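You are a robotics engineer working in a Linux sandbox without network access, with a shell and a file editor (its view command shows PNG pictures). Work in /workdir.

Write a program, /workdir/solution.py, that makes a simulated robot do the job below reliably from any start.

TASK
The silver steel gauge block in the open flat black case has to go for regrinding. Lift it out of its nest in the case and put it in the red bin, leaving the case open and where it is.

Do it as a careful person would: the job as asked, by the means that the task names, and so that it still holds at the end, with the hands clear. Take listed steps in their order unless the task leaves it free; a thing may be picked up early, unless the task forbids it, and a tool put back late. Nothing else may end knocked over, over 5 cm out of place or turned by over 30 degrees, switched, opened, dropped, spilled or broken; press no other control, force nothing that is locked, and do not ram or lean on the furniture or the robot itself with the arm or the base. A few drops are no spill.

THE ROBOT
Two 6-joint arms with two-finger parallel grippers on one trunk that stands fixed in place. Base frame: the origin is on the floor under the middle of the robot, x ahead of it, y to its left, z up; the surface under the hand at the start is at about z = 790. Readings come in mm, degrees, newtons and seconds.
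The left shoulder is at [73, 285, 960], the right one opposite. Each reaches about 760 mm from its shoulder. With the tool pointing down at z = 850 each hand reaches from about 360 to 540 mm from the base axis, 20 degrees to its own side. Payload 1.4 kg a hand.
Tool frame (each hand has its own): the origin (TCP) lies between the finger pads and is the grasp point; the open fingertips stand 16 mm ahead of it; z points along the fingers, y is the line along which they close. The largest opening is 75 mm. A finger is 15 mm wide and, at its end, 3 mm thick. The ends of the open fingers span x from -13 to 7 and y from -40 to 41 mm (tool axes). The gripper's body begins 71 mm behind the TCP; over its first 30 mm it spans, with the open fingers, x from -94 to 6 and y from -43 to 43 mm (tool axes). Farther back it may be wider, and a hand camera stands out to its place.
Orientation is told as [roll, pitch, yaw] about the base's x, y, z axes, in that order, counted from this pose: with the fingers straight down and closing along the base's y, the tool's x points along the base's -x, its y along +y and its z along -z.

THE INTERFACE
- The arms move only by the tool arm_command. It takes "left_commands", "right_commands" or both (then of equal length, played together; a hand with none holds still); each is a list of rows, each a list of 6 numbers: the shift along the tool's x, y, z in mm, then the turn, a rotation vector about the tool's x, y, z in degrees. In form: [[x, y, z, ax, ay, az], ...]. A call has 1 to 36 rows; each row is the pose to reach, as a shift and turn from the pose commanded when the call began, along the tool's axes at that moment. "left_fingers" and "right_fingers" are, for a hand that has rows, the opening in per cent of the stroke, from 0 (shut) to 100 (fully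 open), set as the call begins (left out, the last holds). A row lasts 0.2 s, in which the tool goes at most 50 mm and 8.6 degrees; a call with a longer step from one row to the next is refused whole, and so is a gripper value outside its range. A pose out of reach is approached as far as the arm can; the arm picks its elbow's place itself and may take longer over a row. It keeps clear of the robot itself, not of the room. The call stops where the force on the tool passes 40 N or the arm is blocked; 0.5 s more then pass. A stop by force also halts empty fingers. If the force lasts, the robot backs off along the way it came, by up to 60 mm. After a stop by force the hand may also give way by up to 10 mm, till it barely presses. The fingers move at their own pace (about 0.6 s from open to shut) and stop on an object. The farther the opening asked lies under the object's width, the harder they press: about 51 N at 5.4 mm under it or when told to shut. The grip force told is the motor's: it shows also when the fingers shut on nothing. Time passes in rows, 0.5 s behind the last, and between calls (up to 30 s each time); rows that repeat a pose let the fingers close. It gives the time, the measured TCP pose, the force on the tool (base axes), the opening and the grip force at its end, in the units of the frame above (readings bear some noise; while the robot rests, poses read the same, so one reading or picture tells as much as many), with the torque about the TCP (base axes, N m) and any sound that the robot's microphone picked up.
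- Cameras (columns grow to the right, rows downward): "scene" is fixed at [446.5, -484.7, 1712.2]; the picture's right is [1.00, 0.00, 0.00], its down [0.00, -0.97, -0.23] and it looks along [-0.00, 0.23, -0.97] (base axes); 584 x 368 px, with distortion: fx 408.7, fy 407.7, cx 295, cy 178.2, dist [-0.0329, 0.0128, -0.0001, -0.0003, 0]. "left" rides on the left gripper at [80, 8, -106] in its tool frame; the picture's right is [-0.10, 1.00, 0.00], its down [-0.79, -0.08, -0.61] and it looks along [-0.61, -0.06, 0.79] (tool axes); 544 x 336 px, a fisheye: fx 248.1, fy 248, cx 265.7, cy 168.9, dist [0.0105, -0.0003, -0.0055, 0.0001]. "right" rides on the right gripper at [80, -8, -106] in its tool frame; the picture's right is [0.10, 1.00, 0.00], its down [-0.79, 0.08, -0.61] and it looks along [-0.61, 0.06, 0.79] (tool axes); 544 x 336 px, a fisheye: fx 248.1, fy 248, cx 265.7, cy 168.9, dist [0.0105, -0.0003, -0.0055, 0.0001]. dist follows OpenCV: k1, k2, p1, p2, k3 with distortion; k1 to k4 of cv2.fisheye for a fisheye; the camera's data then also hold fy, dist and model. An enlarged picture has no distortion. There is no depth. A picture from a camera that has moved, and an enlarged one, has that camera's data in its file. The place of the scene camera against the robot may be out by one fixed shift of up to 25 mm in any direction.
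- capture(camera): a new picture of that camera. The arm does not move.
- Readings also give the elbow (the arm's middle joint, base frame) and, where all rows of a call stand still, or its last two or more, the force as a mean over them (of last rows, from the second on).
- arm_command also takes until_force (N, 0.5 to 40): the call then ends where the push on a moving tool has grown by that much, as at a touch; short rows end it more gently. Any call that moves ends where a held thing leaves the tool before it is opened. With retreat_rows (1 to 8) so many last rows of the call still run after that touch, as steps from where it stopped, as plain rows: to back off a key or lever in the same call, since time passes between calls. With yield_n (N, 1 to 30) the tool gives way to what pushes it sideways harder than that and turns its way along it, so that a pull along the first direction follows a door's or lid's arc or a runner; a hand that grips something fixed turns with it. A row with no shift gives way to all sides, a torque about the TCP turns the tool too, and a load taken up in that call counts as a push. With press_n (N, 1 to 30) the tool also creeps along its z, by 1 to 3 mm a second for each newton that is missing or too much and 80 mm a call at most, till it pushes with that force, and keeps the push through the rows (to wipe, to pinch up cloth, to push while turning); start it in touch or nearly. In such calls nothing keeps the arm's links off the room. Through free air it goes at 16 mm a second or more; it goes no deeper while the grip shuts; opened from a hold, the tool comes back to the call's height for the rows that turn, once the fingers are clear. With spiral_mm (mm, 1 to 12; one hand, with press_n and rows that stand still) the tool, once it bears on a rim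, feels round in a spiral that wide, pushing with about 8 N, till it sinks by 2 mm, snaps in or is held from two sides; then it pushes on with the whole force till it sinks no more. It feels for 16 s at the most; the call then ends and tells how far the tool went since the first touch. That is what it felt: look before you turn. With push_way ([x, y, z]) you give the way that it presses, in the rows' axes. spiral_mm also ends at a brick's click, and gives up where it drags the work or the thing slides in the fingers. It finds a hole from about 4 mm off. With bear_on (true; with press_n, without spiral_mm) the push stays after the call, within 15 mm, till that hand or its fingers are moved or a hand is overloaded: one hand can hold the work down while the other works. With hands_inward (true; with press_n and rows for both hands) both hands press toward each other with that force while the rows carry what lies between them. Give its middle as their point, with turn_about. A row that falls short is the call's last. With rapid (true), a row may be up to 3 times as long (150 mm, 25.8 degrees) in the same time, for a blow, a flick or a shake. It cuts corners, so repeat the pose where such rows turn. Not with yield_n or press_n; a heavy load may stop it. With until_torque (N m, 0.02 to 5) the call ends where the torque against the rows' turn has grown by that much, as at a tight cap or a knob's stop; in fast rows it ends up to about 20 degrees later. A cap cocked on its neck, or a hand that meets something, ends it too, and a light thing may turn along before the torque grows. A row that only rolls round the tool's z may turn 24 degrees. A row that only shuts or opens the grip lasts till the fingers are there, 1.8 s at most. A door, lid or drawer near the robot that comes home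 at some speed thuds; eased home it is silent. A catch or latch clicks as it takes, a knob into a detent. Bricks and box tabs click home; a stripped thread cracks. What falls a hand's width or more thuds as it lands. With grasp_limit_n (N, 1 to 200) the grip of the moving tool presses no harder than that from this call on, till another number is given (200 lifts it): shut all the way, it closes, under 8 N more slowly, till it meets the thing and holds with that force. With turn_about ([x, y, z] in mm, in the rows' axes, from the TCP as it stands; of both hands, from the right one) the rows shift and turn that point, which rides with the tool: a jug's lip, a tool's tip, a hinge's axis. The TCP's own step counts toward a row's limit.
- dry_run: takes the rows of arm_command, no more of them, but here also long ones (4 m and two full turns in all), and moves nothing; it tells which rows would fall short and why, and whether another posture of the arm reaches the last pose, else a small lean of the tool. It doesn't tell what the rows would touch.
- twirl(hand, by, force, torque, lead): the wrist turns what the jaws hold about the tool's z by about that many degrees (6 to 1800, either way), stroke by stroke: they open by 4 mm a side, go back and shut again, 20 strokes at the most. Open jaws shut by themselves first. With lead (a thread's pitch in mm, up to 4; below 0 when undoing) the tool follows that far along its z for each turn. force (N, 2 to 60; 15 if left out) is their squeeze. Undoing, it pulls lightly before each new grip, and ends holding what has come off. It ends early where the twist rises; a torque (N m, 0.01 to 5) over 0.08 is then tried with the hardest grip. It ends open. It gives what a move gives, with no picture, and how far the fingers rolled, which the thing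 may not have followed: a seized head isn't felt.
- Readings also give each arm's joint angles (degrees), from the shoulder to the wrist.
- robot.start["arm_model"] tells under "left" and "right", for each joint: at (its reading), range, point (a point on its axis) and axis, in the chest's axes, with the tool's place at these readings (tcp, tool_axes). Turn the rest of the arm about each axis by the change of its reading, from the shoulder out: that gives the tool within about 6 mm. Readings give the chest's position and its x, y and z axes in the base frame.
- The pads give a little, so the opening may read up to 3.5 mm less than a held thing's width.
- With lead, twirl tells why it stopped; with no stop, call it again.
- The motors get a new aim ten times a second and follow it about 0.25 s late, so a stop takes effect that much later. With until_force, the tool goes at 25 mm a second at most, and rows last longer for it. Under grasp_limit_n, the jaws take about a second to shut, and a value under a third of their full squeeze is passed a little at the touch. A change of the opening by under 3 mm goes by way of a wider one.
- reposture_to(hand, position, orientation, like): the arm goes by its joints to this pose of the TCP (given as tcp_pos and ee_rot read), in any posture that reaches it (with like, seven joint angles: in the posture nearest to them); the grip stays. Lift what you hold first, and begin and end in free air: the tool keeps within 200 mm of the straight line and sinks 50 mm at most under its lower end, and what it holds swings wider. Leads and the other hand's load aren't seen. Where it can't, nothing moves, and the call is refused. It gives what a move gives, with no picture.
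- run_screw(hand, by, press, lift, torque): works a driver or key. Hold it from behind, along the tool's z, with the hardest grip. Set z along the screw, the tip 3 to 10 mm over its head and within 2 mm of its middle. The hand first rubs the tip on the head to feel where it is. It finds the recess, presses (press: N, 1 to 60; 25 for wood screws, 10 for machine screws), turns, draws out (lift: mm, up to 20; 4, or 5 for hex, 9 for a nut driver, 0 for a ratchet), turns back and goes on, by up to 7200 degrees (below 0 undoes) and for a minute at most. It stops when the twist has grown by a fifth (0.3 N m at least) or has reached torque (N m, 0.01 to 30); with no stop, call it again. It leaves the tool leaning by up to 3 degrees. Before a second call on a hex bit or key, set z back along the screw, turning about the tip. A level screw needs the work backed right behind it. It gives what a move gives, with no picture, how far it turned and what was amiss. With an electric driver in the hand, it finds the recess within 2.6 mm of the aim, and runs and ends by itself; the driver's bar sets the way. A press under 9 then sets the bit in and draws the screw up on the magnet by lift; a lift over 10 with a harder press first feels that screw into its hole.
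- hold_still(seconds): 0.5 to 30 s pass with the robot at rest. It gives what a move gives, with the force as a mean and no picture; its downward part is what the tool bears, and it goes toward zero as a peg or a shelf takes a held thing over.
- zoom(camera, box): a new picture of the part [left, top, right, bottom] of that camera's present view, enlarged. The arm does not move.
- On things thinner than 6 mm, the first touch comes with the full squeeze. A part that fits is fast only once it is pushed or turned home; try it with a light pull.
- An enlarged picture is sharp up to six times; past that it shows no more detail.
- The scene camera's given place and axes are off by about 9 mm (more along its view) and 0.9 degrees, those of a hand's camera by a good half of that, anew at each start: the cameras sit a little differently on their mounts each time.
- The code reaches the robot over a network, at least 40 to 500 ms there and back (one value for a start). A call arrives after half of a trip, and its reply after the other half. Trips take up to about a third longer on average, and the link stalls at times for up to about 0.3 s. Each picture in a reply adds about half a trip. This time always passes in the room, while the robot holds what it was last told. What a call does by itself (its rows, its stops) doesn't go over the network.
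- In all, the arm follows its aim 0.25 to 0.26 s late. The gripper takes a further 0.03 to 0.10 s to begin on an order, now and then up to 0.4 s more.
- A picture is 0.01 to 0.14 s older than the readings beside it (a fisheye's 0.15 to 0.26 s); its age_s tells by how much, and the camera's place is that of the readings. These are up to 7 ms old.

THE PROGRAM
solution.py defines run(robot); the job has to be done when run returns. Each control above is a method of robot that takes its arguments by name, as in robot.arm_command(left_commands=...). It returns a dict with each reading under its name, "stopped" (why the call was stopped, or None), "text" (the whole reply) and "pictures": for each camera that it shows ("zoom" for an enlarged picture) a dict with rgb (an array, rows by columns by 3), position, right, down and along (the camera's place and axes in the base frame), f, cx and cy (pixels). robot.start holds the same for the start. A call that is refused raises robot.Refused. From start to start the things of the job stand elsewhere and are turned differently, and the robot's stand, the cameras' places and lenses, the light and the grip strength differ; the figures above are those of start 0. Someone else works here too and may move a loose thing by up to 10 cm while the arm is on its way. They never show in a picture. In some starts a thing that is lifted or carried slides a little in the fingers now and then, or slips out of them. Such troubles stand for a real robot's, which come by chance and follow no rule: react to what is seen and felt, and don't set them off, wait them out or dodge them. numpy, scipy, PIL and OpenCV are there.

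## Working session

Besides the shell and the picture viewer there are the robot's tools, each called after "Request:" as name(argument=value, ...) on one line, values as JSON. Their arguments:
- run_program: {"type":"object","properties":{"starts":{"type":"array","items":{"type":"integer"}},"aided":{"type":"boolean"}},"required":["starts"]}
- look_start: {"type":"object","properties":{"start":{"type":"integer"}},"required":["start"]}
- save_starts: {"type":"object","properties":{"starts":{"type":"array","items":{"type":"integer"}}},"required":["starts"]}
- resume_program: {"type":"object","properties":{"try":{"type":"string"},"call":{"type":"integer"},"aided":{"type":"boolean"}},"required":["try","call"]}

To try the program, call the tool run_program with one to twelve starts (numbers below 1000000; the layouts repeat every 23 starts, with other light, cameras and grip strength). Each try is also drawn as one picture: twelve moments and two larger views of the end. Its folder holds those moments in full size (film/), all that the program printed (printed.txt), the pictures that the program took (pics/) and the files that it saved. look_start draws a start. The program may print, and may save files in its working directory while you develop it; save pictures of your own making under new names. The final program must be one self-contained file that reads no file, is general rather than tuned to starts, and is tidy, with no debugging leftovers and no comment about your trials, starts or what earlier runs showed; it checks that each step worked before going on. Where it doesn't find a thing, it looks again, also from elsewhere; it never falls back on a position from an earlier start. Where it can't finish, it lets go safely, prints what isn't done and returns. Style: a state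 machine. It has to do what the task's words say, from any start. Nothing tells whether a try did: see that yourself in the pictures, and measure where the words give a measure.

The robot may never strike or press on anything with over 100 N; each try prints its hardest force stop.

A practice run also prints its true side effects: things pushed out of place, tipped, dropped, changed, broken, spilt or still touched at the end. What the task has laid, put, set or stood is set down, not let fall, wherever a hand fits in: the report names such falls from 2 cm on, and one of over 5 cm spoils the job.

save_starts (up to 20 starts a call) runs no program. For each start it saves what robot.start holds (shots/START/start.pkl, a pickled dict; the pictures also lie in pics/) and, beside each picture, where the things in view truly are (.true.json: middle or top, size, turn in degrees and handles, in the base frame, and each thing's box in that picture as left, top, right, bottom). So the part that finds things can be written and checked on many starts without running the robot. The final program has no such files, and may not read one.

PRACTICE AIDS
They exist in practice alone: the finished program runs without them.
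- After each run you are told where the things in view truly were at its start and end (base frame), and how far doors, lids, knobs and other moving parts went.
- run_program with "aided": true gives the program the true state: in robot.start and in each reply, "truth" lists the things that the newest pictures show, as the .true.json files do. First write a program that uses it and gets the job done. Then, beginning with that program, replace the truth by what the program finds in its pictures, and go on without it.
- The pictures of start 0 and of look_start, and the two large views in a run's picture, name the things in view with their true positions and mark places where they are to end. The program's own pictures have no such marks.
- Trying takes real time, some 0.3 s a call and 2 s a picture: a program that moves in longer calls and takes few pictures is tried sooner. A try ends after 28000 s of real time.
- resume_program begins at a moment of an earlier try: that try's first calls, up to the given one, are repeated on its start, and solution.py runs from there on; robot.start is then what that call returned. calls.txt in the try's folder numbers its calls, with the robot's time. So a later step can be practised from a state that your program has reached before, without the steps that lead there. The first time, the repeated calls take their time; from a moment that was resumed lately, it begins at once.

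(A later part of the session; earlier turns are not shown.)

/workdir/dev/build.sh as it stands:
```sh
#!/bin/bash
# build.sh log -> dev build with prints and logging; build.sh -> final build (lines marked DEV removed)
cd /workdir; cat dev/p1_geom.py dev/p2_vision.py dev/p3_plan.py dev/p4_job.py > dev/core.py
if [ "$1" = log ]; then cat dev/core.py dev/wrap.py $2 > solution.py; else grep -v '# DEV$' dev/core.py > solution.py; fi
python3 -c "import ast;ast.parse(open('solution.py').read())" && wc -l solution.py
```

```bash
cd /workdir
grep "inject\|TRUTH gauge block\|press \|grasp \| s  drag\| s  grip\| s  search\|gap \|by \|CALL\| at \|near\|sight" runs/029_start80/log.txt | cut -c1-150 | sed -n 8,45p; echo; sed -n '/inject lean/,$p' runs/029_start81/log.txt | grep -v "scene\|release\|case False" | cut -c1-190 | head -70; grep CALL runs/029_start76/log.txt | cut -c1-250
```

```text
      TRUTH gauge block ([600.0, -118.0, 821.0], -91.0, 0)
inject carry 0.22
      TRUTH gauge block ([598.0, -187.0, 794.0], 115.0, 180)
      sight [ 583. -159.  791.] bin [ 517.8 -314.   790. ] case [603.5 -76.8 788. ]
      sight [603. -78. 791.] bin [ 521.9 -314.   790.7] case [606.4 -75.7 790.3]
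      sight [ 486. -352.  790.] bin [ 506.2 -318.3  789.4] case [595.7 -80.9 782.8]
      sight [ 559. -283.  791.] bin [ 510.3 -316.3  790. ] case [597.3 -80.3 784.5]
  68.9 s  search
      sight [ 619. -173.  786.] bin [ 524.6 -315.4  788.4] case [608.3 -76.6 791. ]
      sight [ 611. -172.  786.] bin [ 522.  -315.5  790. ] case [607.7 -77.5 790. ]
      sight [353. 100. 775.] bin None case [610.3 -62.  792. ]
      sight [597. -80. 784.] bin [ 522.6 -316.4  790.3] case [608.2 -78.4 790.1]
      sight [499. -75. 782.] bin [ 519.6 -309.6  791. ] case [605.6 -71.6 791.5]
      sight [ 464. -190.  785.] bin None case [606.6 -72.9 782.7]
      sight [ 545. -277.  789.] bin [ 507.7 -317.2  793.4] case [600.  -81.7 786.1]
      sight [ 662. -250.  789.] bin [ 520.7 -312.9  795.3] case [608.5 -75.5 793.7]
      grasp 130 -0.9 37 [ 600. -171.  815.   14.  -28. -107.]
      press 45 9.0 [ 602. -172.  821.   37.  -46.  -12.]
      by [-21.  15.  -1.]
 153.5 s  drag
      sight [ 576. -172.  793.] bin [ 519.7 -315.7  790. ] case [605.8 -78.5 789.5]
      sight [609. -75. 794.] bin [ 522.1 -314.1  791.3] case [606.3 -76.  790.7]
 177.0 s  search
      sight [ 619. -173.  792.] bin [ 521.4 -314.9  789.9] case [605.1 -76.6 789.8]
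      sight [355. 101. 780.] bin None case [610.1 -62.8 791.8]
      sight [ 366. -329.  783.] bin [ 505.2 -313.1  789.6] case [592.8 -76.3 785.9]
      sight [606. -76. 791.] bin [ 522.2 -314.5  790.4] case [606.  -76.4 790.2]
      sight [ 745. -166.  797.] bin None case [606.9 -84.4 789.7]
      sight [655. -22. 792.] bin None case [608.1 -76.6 792.2]
      sight [486. -28. 786.] bin [ 518.8 -308.1  793.4] case [605.5 -70.5 792.4]
      sight [ 406. -178.  784.] bin [ 513.2 -310.1  791.1] case None
      sight [ 496. -322.  788.] bin [ 508.3 -318.3  790. ] case [596.8 -81.5 784.4]
      sight [ 666. -316.  795.] bin [ 518.5 -320.4  791.3] case None
 244.5 s  search
      sight [ 620. -174.  787.] bin [ 525.  -315.2  788.4] case [609.3 -76.3 789.6]
      sight [ 614. -173.  787.] bin [ 522.5 -315.7  789.9] case [607.  -77.7 790.3]
      sight [357.  97. 755.] bin None case [609.7 -61.9 792.1]
      sight [606. -89. 781.] bin [ 521.8 -316.6  790. ] case [607.3 -78.6 789.7]

inject lean (-10, 62)
the block has slipped out of the fingers
 207.3 s  verify
 219.0 s  view_block
      sight [547. -23. 782.] bin [ 518.4 -350.5  774.1] case None
      block (30.0, 20.0, 9.0) (array([543. ,   6.1, 753.1]), 0.46, 38, 'in case', array([ -4., 108.,  14.]), array([ -1.,  -6., 100.]))
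      leaning False
      leaning (0.91, 107, 'in case', array([-12.,  98.,  37.]), array([ -4.,  -8., 100.]))
 225.3 s  plan
      grasp 11 9.0 48 [534.  -3. 786.  27.  -8.  16.]
 225.3 s  approach
      shares [0.65]
      block (30.0, 20.0, 9.0) leaning [543.1 -11.1 792.6] 0.65 64 [ 5.6 -9.6 15.1 -0.6 -6.9 -0.9] in case [-9. 87. 52.] [-16.  -7.  98.]
      shares [0.62]
      block (30.0, 20.0, 9.0) leaning [544.2 -11.6 790.1] 0.62 61 [ 1.1 -0.5 -2.6  0.  -4.8 -1.2] in case [-7. 87. 50.] [-24.  -7.  97.]
 242.8 s  grip
      near [-6.1  4.1 -6.5]
      shares [0.57]
      block (30.0, 20.0, 9.0) leaning [543.4 -12.5 790.6] 0.57 56 [-0.8 -0.9  0.5 -0.9 -1.2 -1.4] in case [-8. 86. 50.] [-26.  -5.  96.]
 247.7 s  view_block
      sight [537. -16. 741.] bin [ 530.3 -353.4  769.8] case [ 519.1 -111.3  754.4]
      block (30.0, 20.0, 9.0) (array([548.3,  -0.6, 758. ]), 0.8, 66, 'in case', array([ 27., 110.,  15.]), array([-13.,  -4.,  99.]))
      leaning False
      leaning False
      leaning (0.87, 102, 'in case', array([ 16., 104.,  30.]), array([ -2., -10.,  99.]))
 250.6 s  plan
      grasp 14 9.0 48 [535.  -8. 783.  32.  -5.  16.]
 250.6 s  approach
      shares [0.2]
      block (30.0, 20.0, 9.0) leaning [546.2 -11.5 794.3] 0.2 20 [ 7.  -5.7 19.7  5.2  3.1 -3.3] in case [20. 97. 50.] [  3. -20.  98.]
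 268.0 s  view_block
      sight [535.  -8. 745.] bin None case None
      block (30.0, 20.0, 9.0) (array([551.3,   0.1, 757.2]), 0.8, 66, 'in case', array([ 30., 111.,  15.]), array([-14.,  -3.,  99.]))
      leaning False
      leaning False
      leaning (0.94, 92, 'in case', array([ 17., 104.,  31.]), array([ -2., -11.,  99.]))
 271.9 s  plan
      grasp 15 9.0 48 [537.  -8. 784.  33.  -5.  16.]
 271.9 s  approach
      shares [0.35]
      block (30.0, 20.0, 9.0) leaning [546.3  -8.4 787.3] 0.35 34 [ 5.3 -2.8 11.4  2.7 -1.9 -3. ] in case [ 21. 101.  43.] [ -6. -16.  98.]
 289.0 s  view_block
      sight [537.  -8. 745.] bin None case None
      block (30.0, 20.0, 9.0) (array([550.6,   2.3, 757.4]), 0.8, 66, 'in case', array([ 29., 113.,  15.]), array([-14.,  -1.,  99.]))
      leaning False
      leaning False
      leaning (0.93, 91, 'in case', array([ 17., 104.,  31.]), array([ -2., -11.,  99.]))
      leaning False
      leaning False
      block (30.0, 9.0, 20.0) (array([546.5,  -5.8, 768.6]), 0.16, 10, 'in case', array([ 24., 104.,  25.]), array([ -0.,  -0., 100.]))
      block (20.0, 9.0, 30.0) (array([540.8, -17.4, 780.3]), 0.65, 30, 'in case', array([17., 92., 35.]), array([ -2.,  -4., 100.]))
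      block (30.0, 9.0, 20.0) (array([658.5, -11.7, 752.6]), 0.39, 25, 'in case', array([137., 100.,  24.]), array([ -3.,   3., 100.]))
      block (20.0, 9.0, 30.0) (array([654. , -14. , 763.5]), 0.35, 16, 'in case', array([131.,  97.,  34.]), array([  2.,  -4., 100.]))
 292.7 s  view_block
      sight [ 519. -111.  754.] bin [ 549.9 -338.3  771.5] case [534.6 -92.3 772.4]
      block (30.0, 20.0, 9.0) (array([533.8,  -0.7, 782.5]), 1.0, 82, 'in case', array([-2., 92., 10.]), array([  3.,   2., 100.]))
 299.0 s  plan
      grasp 38 0.8 32 [533.  -1. 790.  31. -10.  17.]
      press 11 9.0 [535.  -4. 800.  27.   2.   1.]
      by [-8. 25.  1.]
 299.0 s  approach
      shares [0.22, 0.63]
      block (30.0, 20.0, 9.0) loose [544.2  -8.5 789.8] 0.63 74 [10.4 -7.8  7.3 -2.5 -5.9 -0.6] in case [ 7. 84. 18.] [ -7.   6. 100.]
      shares [1.0, 0.92]
      block (30.0, 20.0, 9.0) loose [553.7  -3.5 779.5] 1.0 82 [  9.5   4.9 -10.3   1.2   5.4   1.7] in case [18. 89.  9.] [  2.   4. 100.]
 324.7 s  drag
      TRUTH gauge block ([559.0, 14.0, 794.0], -166.0, 0)
      TRUTH gauge block ([561.0, 15.0, 794.0], -166.0, 0)
      TRUTH gauge block ([565.0, 27.0, 794.0], -167.0, 0)
      TRUTH gauge block ([561.0, 41.0, 794.0], -168.0, 0)
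      CALL 134 None ["right hand out of reach, approached as far as the arm can: row 4 (row 4: the arm can't take that pose from this posture; short by 18.0 mm and 0.0 degrees)"] [599.7, -195.9, 859.4] 28.8
      CALL 136 stopped in row 1 (right hand): the force on the tool passed its limit at 40 N (the readings are from after the stop); the commanded pose is now the measured one [] [588.7, -200.1, 852.8] 28.8
      CALL 137 stopped in row 2 (right hand): the force on the tool passed its limit at 40 N (the readings are from after the stop); the commanded pose is now the measured one ["right hand out of reach, approached as far as the arm can: row 2 (row 2:
      CALL 187 None ["right hand out of reach, approached as far as the arm can: row 1 (row 1: the arm can't take that pose from this posture; short by 0.0 mm and 4.0 degrees)"] [538.8, -223.7, 993.2] 42.1
```

```bash
cd /workdir; dev/build.sh; python3 -m pyflakes solution.py 2>&1 | head; awk 'length>120{print FILENAME": "FNR": "length}' solution.py; grep -n "DEV\|inject\|truth" solution.py
```

```text
1466 solution.py
python3.13: No module named pyflakes
solution.py: 530: 130
solution.py: 547: 122
solution.py: 778: 123
solution.py: 825: 123
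solution.py: 869: 121
solution.py: 997: 123
solution.py: 1338: 127
```

Request:
run_program(starts=[112,113,114,115,116,117,118,119,120,121,122,123])

```text
start 112: the program ran to its end; ended at 72 s after 50 calls; force stops 0; side effects: none; picture: runs/030_start112/film.png
truly, at the start (base frame, mm): gauge block middle [550.0, -118.0, 798.0], turned -90.0 degrees; rework bin top [677.0, -298.0, 794.0], turned -66.0 degrees; gauge case middle [550.0, -80.0, 796.0], turned -90.0 degrees; gauge case lid middle [612.0, -80.0, 846.0], turned to 110.0 degrees (shut 0.0, open 110.0); rework bin middle [677.0, -298.0, 852.0], turned -66.0 degrees; bit case middle [647.0, -79.0, 813.0], turned -86.0 degrees; bit case lid middle [651.0, -79.0, 805.0], turned to -0.0 degrees (shut 0.0, open 110.0)
truly, at the end (base frame, mm): gauge block middle [628.0, -336.0, 798.0], turned -68.0 degrees; rework bin top [677.0, -298.0, 794.0], turned -66.0 degrees; gauge case middle [551.0, -78.0, 796.0], turned -90.0 degrees; rework bin middle [677.0, -298.0, 852.0], turned -66.0 degrees; gauge case lid middle [612.0, -78.0, 846.0], turned to 110.0 degrees (shut 0.0, open 110.0)
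truly, parts that move: gauge case lid turns from 0 (shut) to 110 (open) degrees: 110 at the start, 110 to 110 on the way, 110 at the end; bit case lid turns from 0 (shut) to 110 (open) degrees: -0 at the start, -0 to -0 on the way, -0 at the end
   0.0 s  clear_left_arm
   2.8 s  survey
   2.8 s  calibrate
   7.4 s  view_bin
   9.9 s  view_case
  13.4 s  view_block
  15.9 s  plan
  15.9 s  approach
  32.6 s  grip
  38.3 s  lift
  42.6 s  enter_bin
  51.0 s  set_down
  64.3 s  check_case
  68.3 s  rest
  72.2 s  report
done: the gauge block lies in the red bin, and the case is open in its place

start 113: the program ran to its end; ended at 145 s after 114 calls; force stops 0; side effects: none; picture: runs/030_start113/film.png
truly, at the start (base frame, mm): gauge block middle [550.0, -168.0, 798.0], turned -90.0 degrees; rework bin top [578.0, -387.0, 794.0], turned -121.0 degrees; gauge case middle [550.0, -130.0, 796.0], turned -90.0 degrees; gauge case lid middle [612.0, -130.0, 846.0], turned to 110.0 degrees (shut 0.0, open 110.0); rework bin middle [578.0, -387.0, 852.0], turned -121.0 degrees; bit case middle [647.0, -129.0, 813.0], turned -86.0 degrees; bit case lid middle [651.0, -129.0, 805.0], turned to -0.0 degrees (shut 0.0, open 110.0)
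truly, at the end (base frame, mm): gauge block middle [564.0, -377.0, 798.0], turned 149.0 degrees; rework bin top [578.0, -387.0, 794.0], turned -121.0 degrees; rework bin middle [578.0, -387.0, 852.0], turned -121.0 degrees; gauge case middle [550.0, -130.0, 796.0], turned -90.0 degrees; gauge case lid middle [611.0, -130.0, 846.0], turned to 110.0 degrees (shut 0.0, open 110.0); bit case middle [647.0, -129.0, 813.0], turned -86.0 degrees
truly, parts that move: gauge case lid turns from 0 (shut) to 110 (open) degrees: 110 at the start, 110 to 110 on the way, 110 at the end; bit case lid turns from 0 (shut) to 110 (open) degrees: -0 at the start, -0 to -0 on the way, -0 at the end
   0.0 s  clear_left_arm
   3.0 s  survey
   3.0 s  calibrate
   7.4 s  view_bin
   9.8 s  view_case
  13.5 s  view_block
  15.3 s  plan
  15.3 s  approach
  29.8 s  grip
  37.6 s  lift
the block has slipped out of the fingers
  40.2 s  verify
  50.1 s  view_block
  55.8 s  plan
  55.8 s  approach
  70.5 s  grip
  77.0 s  lift
the block has slipped out of the fingers
  81.1 s  verify
  88.8 s  view_block
  94.3 s  plan
  94.3 s  approach
 109.2 s  grip
 116.0 s  lift
 119.9 s  enter_bin
 126.5 s  set_down
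 138.6 s  check_case
 141.9 s  rest
 145.3 s  report
done: the gauge block lies in the red bin, and the case is open in its place

start 114: the program ran to its end; ended at 84 s after 50 calls; force stops 0; side effects: none; picture: runs/030_start114/film.png
truly, at the start (base frame, mm): gauge block middle [550.0, -168.0, 798.0], turned -90.0 degrees; rework bin top [526.0, -410.0, 794.0], turned -103.0 degrees; rework bin middle [526.0, -410.0, 852.0], turned -103.0 degrees; gauge case middle [550.0, -130.0, 796.0], turned -90.0 degrees; gauge case lid middle [612.0, -130.0, 846.0], turned to 110.0 degrees (shut 0.0, open 110.0); bit case middle [647.0, -129.0, 813.0], turned -86.0 degrees; bit case lid middle [651.0, -129.0, 805.0], turned to -0.0 degrees (shut 0.0, open 110.0)
truly, at the end (base frame, mm): gauge block middle [531.0, -410.0, 798.0], turned -104.0 degrees; rework bin top [526.0, -410.0, 794.0], turned -103.0 degrees; rework bin middle [526.0, -410.0, 852.0], turned -103.0 degrees; gauge case middle [550.0, -130.0, 796.0], turned -90.0 degrees; gauge case lid middle [612.0, -130.0, 846.0], turned to 110.0 degrees (shut 0.0, open 110.0); bit case middle [647.0, -129.0, 813.0], turned -86.0 degrees
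truly, parts that move: gauge case lid turns from 0 (shut) to 110 (open) degrees: 110 at the start, 110 to 110 on the way, 110 at the end; bit case lid turns from 0 (shut) to 110 (open) degrees: -0 at the start, -0 to -0 on the way, -0 at the end
   0.0 s  clear_left_arm
   0.0 s  survey
   0.0 s  calibrate
   5.8 s  view_bin
   8.7 s  view_case
  13.2 s  view_block
  16.0 s  plan
  16.0 s  approach
  36.9 s  grip
  45.4 s  lift
  50.3 s  enter_bin
  59.4 s  set_down
  75.8 s  check_case
  79.6 s  rest
  83.8 s  report
done: the gauge block lies in the red bin, and the case is open in its place

start 115: the program ran to its end; ended at 96 s after 83 calls; force stops 0; side effects: none; picture: runs/030_start115/film.png
truly, at the start (base frame, mm): gauge block middle [550.0, -118.0, 798.0], turned -90.0 degrees; rework bin top [483.0, -463.0, 794.0], turned 24.0 degrees; rework bin middle [483.0, -463.0, 852.0], turned 24.0 degrees; gauge case middle [550.0, -80.0, 796.0], turned -90.0 degrees; gauge case lid middle [612.0, -80.0, 846.0], turned to 110.0 degrees (shut 0.0, open 110.0); bit case middle [647.0, -79.0, 813.0], turned -86.0 degrees; bit case lid middle [651.0, -79.0, 805.0], turned to -0.0 degrees (shut 0.0, open 110.0)
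truly, at the end (base frame, mm): gauge block middle [514.0, -530.0, 798.0], turned -156.0 degrees; rework bin top [483.0, -463.0, 794.0], turned 24.0 degrees; rework bin middle [483.0, -463.0, 852.0], turned 24.0 degrees; gauge case middle [551.0, -79.0, 796.0], turned -90.0 degrees; gauge case lid middle [613.0, -80.0, 846.0], turned to 110.0 degrees (shut 0.0, open 110.0)
truly, parts that move: gauge case lid turns from 0 (shut) to 110 (open) degrees: 110 at the start, 110 to 110 on the way, 110 at the end; bit case lid turns from 0 (shut) to 110 (open) degrees: -0 at the start, -0 to -0 on the way, -0 at the end
   0.0 s  clear_left_arm
   0.0 s  survey
   0.0 s  calibrate
   4.2 s  view_bin
   8.3 s  view_case
  13.9 s  view_block
  15.9 s  plan
  15.9 s  approach
  32.0 s  view_block
  34.2 s  plan
  34.2 s  approach
  48.5 s  grip
  57.5 s  lift
  61.4 s  enter_bin
  69.6 s  set_down
  81.4 s  verify
  86.9 s  check_case
  92.7 s  rest
  96.3 s  report
done: the gauge block lies in the red bin, and the case is open in its place

start 116: the program ran to its end; ended at 88 s after 50 calls; force stops 0; side effects: none; picture: runs/030_start116/film.png
truly, at the start (base frame, mm): gauge block middle [600.0, -118.0, 798.0], turned -90.0 degrees; rework bin top [634.0, -375.0, 794.0], turned -2.0 degrees; rework bin middle [634.0, -375.0, 852.0], turned -2.0 degrees; gauge case middle [600.0, -80.0, 796.0], turned -90.0 degrees; gauge case lid middle [662.0, -80.0, 846.0], turned to 110.0 degrees (shut 0.0, open 110.0); bit case middle [697.0, -79.0, 813.0], turned -86.0 degrees; bit case lid middle [701.0, -79.0, 805.0], turned to -0.0 degrees (shut 0.0, open 110.0)
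truly, at the end (base frame, mm): gauge block middle [673.0, -379.0, 798.0], turned -10.0 degrees; rework bin top [634.0, -375.0, 794.0], turned -2.0 degrees; rework bin middle [634.0, -375.0, 852.0], turned -2.0 degrees
truly, parts that move: gauge case lid turns from 0 (shut) to 110 (open) degrees: 110 at the start, 110 to 110 on the way, 110 at the end; bit case lid turns from 0 (shut) to 110 (open) degrees: -0 at the start, -0 to -0 on the way, -0 at the end
   0.0 s  clear_left_arm
   0.0 s  survey
   0.0 s  calibrate
   5.4 s  view_bin
   8.5 s  view_case
  13.1 s  view_block
  15.6 s  plan
  15.6 s  approach
  36.2 s  grip
  44.6 s  lift
  49.2 s  enter_bin
  61.3 s  set_down
  77.0 s  check_case
  83.6 s  rest
  88.2 s  report
done: the gauge block lies in the red bin, and the case is open in its place

start 117: the program ran to its end; ended at 117 s after 85 calls; force stops 0; side effects: none; picture: runs/030_start117/film.png
truly, at the start (base frame, mm): gauge block middle [600.0, -168.0, 798.0], turned -90.0 degrees; rework bin top [516.0, -450.0, 794.0], turned -159.0 degrees; rework bin middle [516.0, -450.0, 852.0], turned -159.0 degrees; gauge case middle [600.0, -130.0, 796.0], turned -90.0 degrees; gauge case lid middle [662.0, -130.0, 846.0], turned to 110.0 degrees (shut 0.0, open 110.0)
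truly, at the end (base frame, mm): gauge block middle [508.0, -442.0, 798.0], turned -157.0 degrees; rework bin top [516.0, -450.0, 794.0], turned -159.0 degrees; rework bin middle [516.0, -450.0, 852.0], turned -159.0 degrees; gauge case middle [601.0, -130.0, 796.0], turned -90.0 degrees; gauge case lid middle [662.0, -130.0, 846.0], turned to 110.0 degrees (shut 0.0, open 110.0)
truly, parts that move: gauge case lid turns from 0 (shut) to 110 (open) degrees: 110 at the start, 110 to 110 on the way, 110 at the end; bit case lid turns from 0 (shut) to 110 (open) degrees: -0 at the start, -0 to -0 on the way, -0 at the end
   0.0 s  clear_left_arm
   0.0 s  survey
   0.0 s  calibrate
   4.6 s  view_bin
   7.8 s  view_case
  12.3 s  view_block
  14.4 s  plan
  14.4 s  approach
  35.1 s  view_block
  37.1 s  plan
  37.1 s  approach
  57.0 s  view_block
  59.6 s  plan
  59.6 s  approach
  75.6 s  grip
  81.4 s  lift
  85.6 s  enter_bin
  94.4 s  set_down
 107.5 s  check_case
 112.5 s  rest
 116.4 s  report
done: the gauge block lies in the red bin, and the case is open in its place

start 118: the program ran to its end; ended at 103 s after 59 calls; force stops 0; side effects: none; picture: runs/030_start118/film.png
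truly, at the start (base frame, mm): gauge block middle [600.0, -118.0, 798.0], turned -90.0 degrees; rework bin top [560.0, -332.0, 794.0], turned 27.0 degrees; rework bin middle [560.0, -332.0, 852.0], turned 27.0 degrees; gauge case middle [600.0, -80.0, 796.0], turned -90.0 degrees; gauge case lid middle [662.0, -80.0, 846.0], turned to 110.0 degrees (shut 0.0, open 110.0); bit case middle [697.0, -79.0, 813.0], turned -86.0 degrees; bit case lid middle [701.0, -79.0, 805.0], turned to -0.0 degrees (shut 0.0, open 110.0)
truly, at the end (base frame, mm): gauge block middle [593.0, -390.0, 798.0], turned -152.0 degrees; rework bin top [560.0, -332.0, 794.0], turned 27.0 degrees; rework bin middle [560.0, -332.0, 852.0], turned 27.0 degrees
truly, parts that move: gauge case lid turns from 0 (shut) to 110 (open) degrees: 110 at the start, 110 to 110 on the way, 110 at the end; bit case lid turns from 0 (shut) to 110 (open) degrees: -0 at the start, -0 to -0 on the way, -0 at the end
   0.0 s  clear_left_arm
   2.6 s  survey
   2.6 s  calibrate
   8.0 s  view_bin
  11.3 s  view_case
  16.0 s  view_block
  18.6 s  plan
  18.6 s  approach
  40.5 s  grip
  49.5 s  lift
  54.3 s  enter_bin
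  63.8 s  set_down
  83.2 s  verify
  90.6 s  check_case
  98.2 s  rest
 103.0 s  report
done: the gauge block lies in the red bin, and the case is open in its place

start 119: the program ran to its end; ended at 65 s after 50 calls; force stops 0; side effects: none; picture: runs/030_start119/film.png
truly, at the start (base frame, mm): gauge block middle [550.0, -118.0, 798.0], turned -90.0 degrees; rework bin top [442.0, -361.0, 794.0], turned 92.0 degrees; rework bin middle [442.0, -361.0, 852.0], turned 92.0 degrees; gauge case middle [550.0, -80.0, 796.0], turned -90.0 degrees; gauge case lid middle [612.0, -80.0, 846.0], turned to 110.0 degrees (shut 0.0, open 110.0); bit case middle [647.0, -79.0, 813.0], turned -86.0 degrees; bit case lid middle [651.0, -79.0, 805.0], turned to -0.0 degrees (shut 0.0, open 110.0); fuse pack middle [687.0, -72.0, 799.0], turned -88.0 degrees
truly, at the end (base frame, mm): gauge block middle [508.0, -362.0, 798.0], turned -88.0 degrees; rework bin top [442.0, -361.0, 794.0], turned 92.0 degrees; rework bin middle [442.0, -361.0, 852.0], turned 92.0 degrees; gauge case middle [550.0, -80.0, 796.0], turned -90.0 degrees; gauge case lid middle [612.0, -80.0, 846.0], turned to 110.0 degrees (shut 0.0, open 110.0)
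truly, parts that move: gauge case lid turns from 0 (shut) to 110 (open) degrees: 110 at the start, 110 to 110 on the way, 110 at the end; bit case lid turns from 0 (shut) to 110 (open) degrees: -0 at the start, -0 to -0 on the way, -0 at the end
   0.0 s  clear_left_arm
   2.6 s  survey
   2.6 s  calibrate
   6.9 s  view_bin
   9.2 s  view_case
  13.0 s  view_block
  15.1 s  plan
  15.1 s  approach
  29.6 s  grip
  34.8 s  lift
  38.6 s  enter_bin
  45.9 s  set_down
  58.3 s  check_case
  61.6 s  rest
  65.4 s  report
done: the gauge block lies in the red bin, and the case is open in its place

start 120: the program ran to its end; ended at 83 s after 62 calls; force stops 0; side effects: none; picture: runs/030_start120/film.png
truly, at the start (base frame, mm): gauge block middle [600.0, -118.0, 798.0], turned -90.0 degrees; rework bin top [666.0, -315.0, 794.0], turned 15.0 degrees; rework bin middle [666.0, -315.0, 852.0], turned 15.0 degrees; gauge case middle [600.0, -80.0, 796.0], turned -90.0 degrees; gauge case lid middle [662.0, -80.0, 846.0], turned to 110.0 degrees (shut 0.0, open 110.0)
truly, at the end (base frame, mm): gauge block middle [721.0, -360.0, 798.0], turned -143.0 degrees; rework bin top [666.0, -315.0, 794.0], turned 15.0 degrees; rework bin middle [666.0, -315.0, 852.0], turned 15.0 degrees
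truly, parts that move: gauge case lid turns from 0 (shut) to 110 (open) degrees: 110 at the start, 110 to 110 on the way, 110 at the end
   0.0 s  clear_left_arm
   2.4 s  survey
   2.4 s  calibrate
   6.5 s  view_bin
   8.7 s  view_case
  12.7 s  view_block
  14.8 s  plan
  14.8 s  approach
  30.3 s  grip
  39.5 s  lift
  43.6 s  enter_bin
  51.3 s  set_down
  65.1 s  verify
  72.8 s  check_case
  79.0 s  rest
  82.9 s  report
done: the gauge block lies in the red bin, and the case is open in its place

start 121: the program ran to its end; ended at 101 s after 76 calls; force stops 0; side effects: none; picture: runs/030_start121/film.png
truly, at the start (base frame, mm): gauge block middle [600.0, -118.0, 798.0], turned -90.0 degrees; rework bin top [629.0, -398.0, 794.0], turned 176.0 degrees; rework bin middle [629.0, -398.0, 852.0], turned 176.0 degrees; gauge case middle [600.0, -80.0, 796.0], turned -90.0 degrees; gauge case lid middle [662.0, -80.0, 846.0], turned to 110.0 degrees (shut 0.0, open 110.0)
truly, at the end (base frame, mm): gauge block middle [672.0, -377.0, 798.0], turned -173.0 degrees; rework bin top [629.0, -398.0, 794.0], turned 176.0 degrees; rework bin middle [629.0, -398.0, 852.0], turned 176.0 degrees
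truly, parts that move: gauge case lid turns from 0 (shut) to 110 (open) degrees: 110 at the start, 110 to 110 on the way, 110 at the end; bit case lid turns from 0 (shut) to 110 (open) degrees: -0 at the start, -0 to -0 on the way, -0 at the end
   0.0 s  clear_left_arm
   0.0 s  survey
   0.0 s  calibrate
   4.2 s  view_bin
   6.7 s  view_case
  10.9 s  view_block
  13.1 s  plan
  13.1 s  approach
  31.5 s  view_block
  33.8 s  plan
  33.8 s  approach
  48.9 s  grip
  55.4 s  lift
  59.3 s  enter_bin
  68.0 s  set_down
  82.5 s  verify
  90.6 s  check_case
  97.0 s  rest
 100.8 s  report
done: the gauge block lies in the red bin, and the case is open in its place

start 122: the program ran to its end; ended at 146 s after 107 calls; force stops 0; side effects: none; picture: runs/030_start122/film.png
truly, at the start (base frame, mm): gauge block middle [600.0, -168.0, 798.0], turned -90.0 degrees; rework bin top [511.0, -457.0, 794.0], turned -22.0 degrees; rework bin middle [511.0, -457.0, 852.0], turned -22.0 degrees; gauge case middle [600.0, -130.0, 796.0], turned -90.0 degrees
truly, at the end (base frame, mm): gauge block middle [544.0, -450.0, 798.0], turned -22.0 degrees; rework bin top [511.0, -457.0, 794.0], turned -22.0 degrees; rework bin middle [511.0, -457.0, 852.0], turned -22.0 degrees; gauge case middle [600.0, -130.0, 796.0], turned -90.0 degrees; gauge case lid middle [662.0, -130.0, 846.0], turned to 110.0 degrees (shut 0.0, open 110.0)
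truly, parts that move: gauge case lid turns from 0 (shut) to 110 (open) degrees: 110 at the start, 110 to 110 on the way, 110 at the end; bit case lid turns from 0 (shut) to 110 (open) degrees: -0 at the start, -0 to -0 on the way, -0 at the end
   0.0 s  clear_left_arm
   0.0 s  survey
   0.0 s  calibrate
  12.2 s  view_bin
  14.2 s  view_case
  18.6 s  view_block
  20.8 s  plan
  20.8 s  approach
  35.8 s  grip
  41.0 s  lift
the block has slipped out of the fingers
  44.8 s  verify
  52.5 s  view_block
  58.3 s  plan
  58.3 s  approach
  84.2 s  grip
 107.0 s  lift
 111.1 s  enter_bin
the block has slipped out of the fingers
 126.0 s  verify
 136.2 s  check_case
 142.4 s  rest
 146.0 s  report
done: the gauge block lies in the red bin, and the case is open in its place

start 123: the program ran to its end; ended at 73 s after 52 calls; force stops 0; side effects: none; picture: runs/030_start123/film.png
truly, at the start (base frame, mm): gauge block middle [550.0, -118.0, 798.0], turned -90.0 degrees; rework bin top [490.0, -344.0, 794.0], turned -50.0 degrees; rework bin middle [490.0, -344.0, 852.0], turned -50.0 degrees; gauge case middle [550.0, -80.0, 796.0], turned -90.0 degrees; gauge case lid middle [612.0, -80.0, 846.0], turned to 110.0 degrees (shut 0.0, open 110.0)
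truly, at the end (base frame, mm): gauge block middle [489.0, -347.0, 798.0], turned -51.0 degrees; rework bin top [490.0, -344.0, 794.0], turned -50.0 degrees; rework bin middle [490.0, -344.0, 852.0], turned -50.0 degrees; gauge case middle [551.0, -77.0, 796.0], turned -90.0 degrees; gauge case lid middle [612.0, -78.0, 846.0], turned to 110.0 degrees (shut 0.0, open 110.0)
truly, parts that move: gauge case lid turns from 0 (shut) to 110 (open) degrees: 110 at the start, 110 to 110 on the way, 110 at the end; bit case lid turns from 0 (shut) to 110 (open) degrees: -0 at the start, -0 to -0 on the way, -0 at the end
   0.0 s  clear_left_arm
   0.0 s  survey
   0.0 s  calibrate
   4.8 s  view_bin
   7.4 s  view_case
  10.8 s  view_block
  13.0 s  plan
  13.0 s  approach
  29.3 s  grip
  37.8 s  lift
  42.0 s  enter_bin
  51.0 s  set_down
  64.1 s  check_case
  68.6 s  rest
  72.5 s  report
done: the gauge block lies in the red bin, and the case is open in its place
```

```bash
cd /workdir; cp solution.py dev/final_030.py; ls runs/030_start122 runs/030_start122/film; cut -c1-160 runs/030_start122/calls.txt | sed -n 55,107p
```

```text
runs/030_start122:
calls.txt
film
film.png
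pics
printed.txt
solution.py

runs/030_start122/film:
00_0s.png
01_14s.png
02_28s.png
03_39s.png
04_50s.png
05_64s.png
06_80s.png
07_88s.png
08_100s.png
09_119s.png
10_134s.png
11_146s.png
55 79.7 s arm_command
56 79.8 s capture
57 80.0 s capture
58 80.2 s zoom
59 81.9 s arm_command
60 82.1 s capture
61 82.2 s capture
62 82.5 s zoom
63 84.2 s arm_command
64 84.3 s capture
65 84.6 s zoom
66 85.9 s arm_command
67 87.0 s arm_command
68 88.0 s arm_command
69 89.1 s arm_command
70 90.1 s arm_command
71 90.2 s capture
72 90.5 s zoom
73 91.8 s arm_command
74 92.8 s arm_command
75 93.8 s arm_command
76 94.8 s arm_command
77 95.9 s arm_command
78 96.0 s capture
79 96.2 s zoom
80 97.5 s arm_command
81 98.6 s arm_command
82 99.6 s arm_command
83 100.7 s arm_command
84 100.8 s capture
85 101.0 s zoom
86 102.9 s arm_command
87 104.2 s arm_command
88 105.4 s arm_command
89 107.0 s arm_command
90 108.9 s arm_command
91 111.1 s arm_command
92 119.0 s arm_command
93 121.6 s arm_command
94 121.7 s capture
95 123.5 s arm_command
96 123.6 s capture
97 125.2 s arm_command
98 126.0 s arm_command
99 127.9 s arm_command
100 133.6 s arm_command
101 134.4 s reposture_to
102 136.2 s arm_command
103 136.4 s capture
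104 136.7 s zoom
105 142.4 s arm_command
106 142.5 s capture
107 146.0 s arm_command
```

View /workdir/runs/030_start122/film.png

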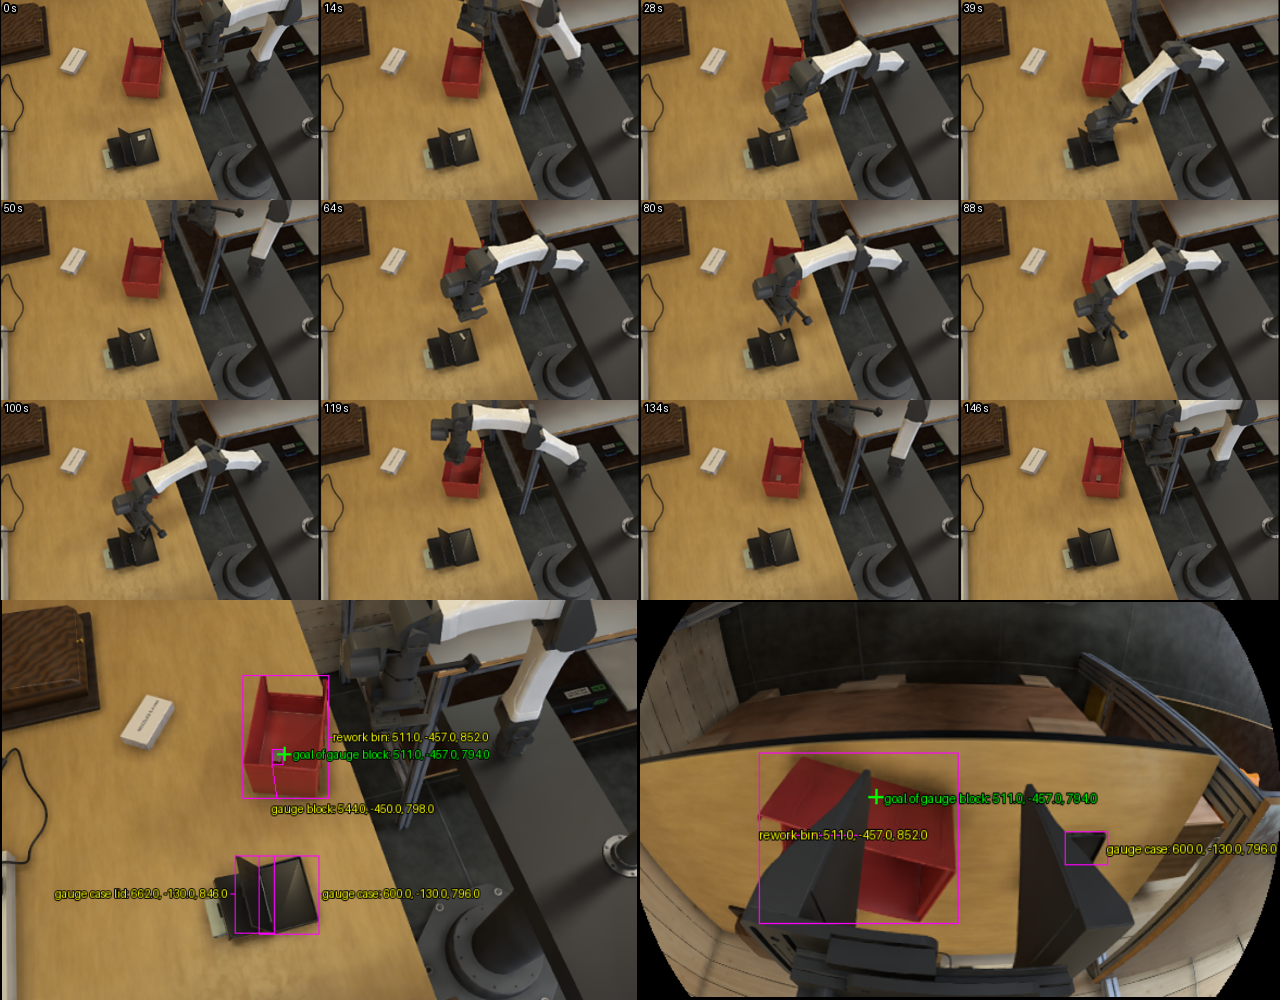

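```bash
cd /workdir && cmp solution.py dev/final_030.py && echo same && wc -l solution.py && python3 -m py_compile solution.py && echo compiles; grep -n -i -E "truth|inject|DEV\b|debug|open\(|imread|imwrite|pickle|np\.load|np\.save|start [0-9]|trial|earlier run" solution.py; grep -n "^import\|^from" solution.py; ls
```

```text
same
1466 solution.py
compiles
368:                score, trial = max(((covered(p), p) for p in map(pose.nudged, np.vstack([moves, -moves]))),
372:                best, pose = score, trial
743:            trials = rng.multivariate_normal(mean, covariance, 160)
744:            elite = trials[np.argsort(cost(trials))[:24]]
863:    def way_into_the_open(self):
1341:                self.grasp, self.drag_by = press, site.way_into_the_open()
7:from collections import Counter, namedtuple
8:from contextlib import suppress
9:from itertools import product
11:import cv2
12:import numpy as np
13:from scipy.ndimage import gaussian_filter, map_coordinates, maximum_filter
14:from scipy.spatial.transform import Rotation
__pycache__
dev
pics
runs
shots
solution.py
start0
```

```bash
cd /workdir && python3 - <<'E'
import ast,re
src=open('solution.py').read()
t=ast.parse(src)
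names=[]
for n in ast.walk(t):
    if isinstance(n,(ast.FunctionDef,ast.ClassDef)): names.append(n.name)
for n in t.body:
    if isinstance(n,ast.Assign):
        for x in n.targets:
            for y in ast.walk(x):
                if isinstance(y,ast.Name): names.append(y.id)
    if isinstance(n,(ast.Import,ast.ImportFrom)):
        for a in n.names: names.append((a.asname or a.name).split('.')[0])
for k in sorted(set(names)):
    if len(re.findall(r'\b'+re.escape(k)+r'\b',src))<2: print('once only:',k)
E
grep -n "print(" solution.py
```

```text
once only: __call__
once only: __matmul__
82:    def footprint(self, other):
111:    return WORK_MIDDLE.footprint(pose.slid(0, 0, z=PIVOT))
865:        level = self.floor.footprint(self.block.pose).slid(0, 0, z=self.block.size[2])
1114:            print(f"{self.arm.reading['time']:6.1f} s  {state}")
1195:        level = self.case.footprint(self.block.pose).slid(0, 0, z=FLOOR + self.block.size[2])
1244:        print("the block has slipped out of the fingers")
1460:            print(f"not done: {problem}")
1462:            print("done: the gauge block lies in the red bin, and the case is open in its place")
```

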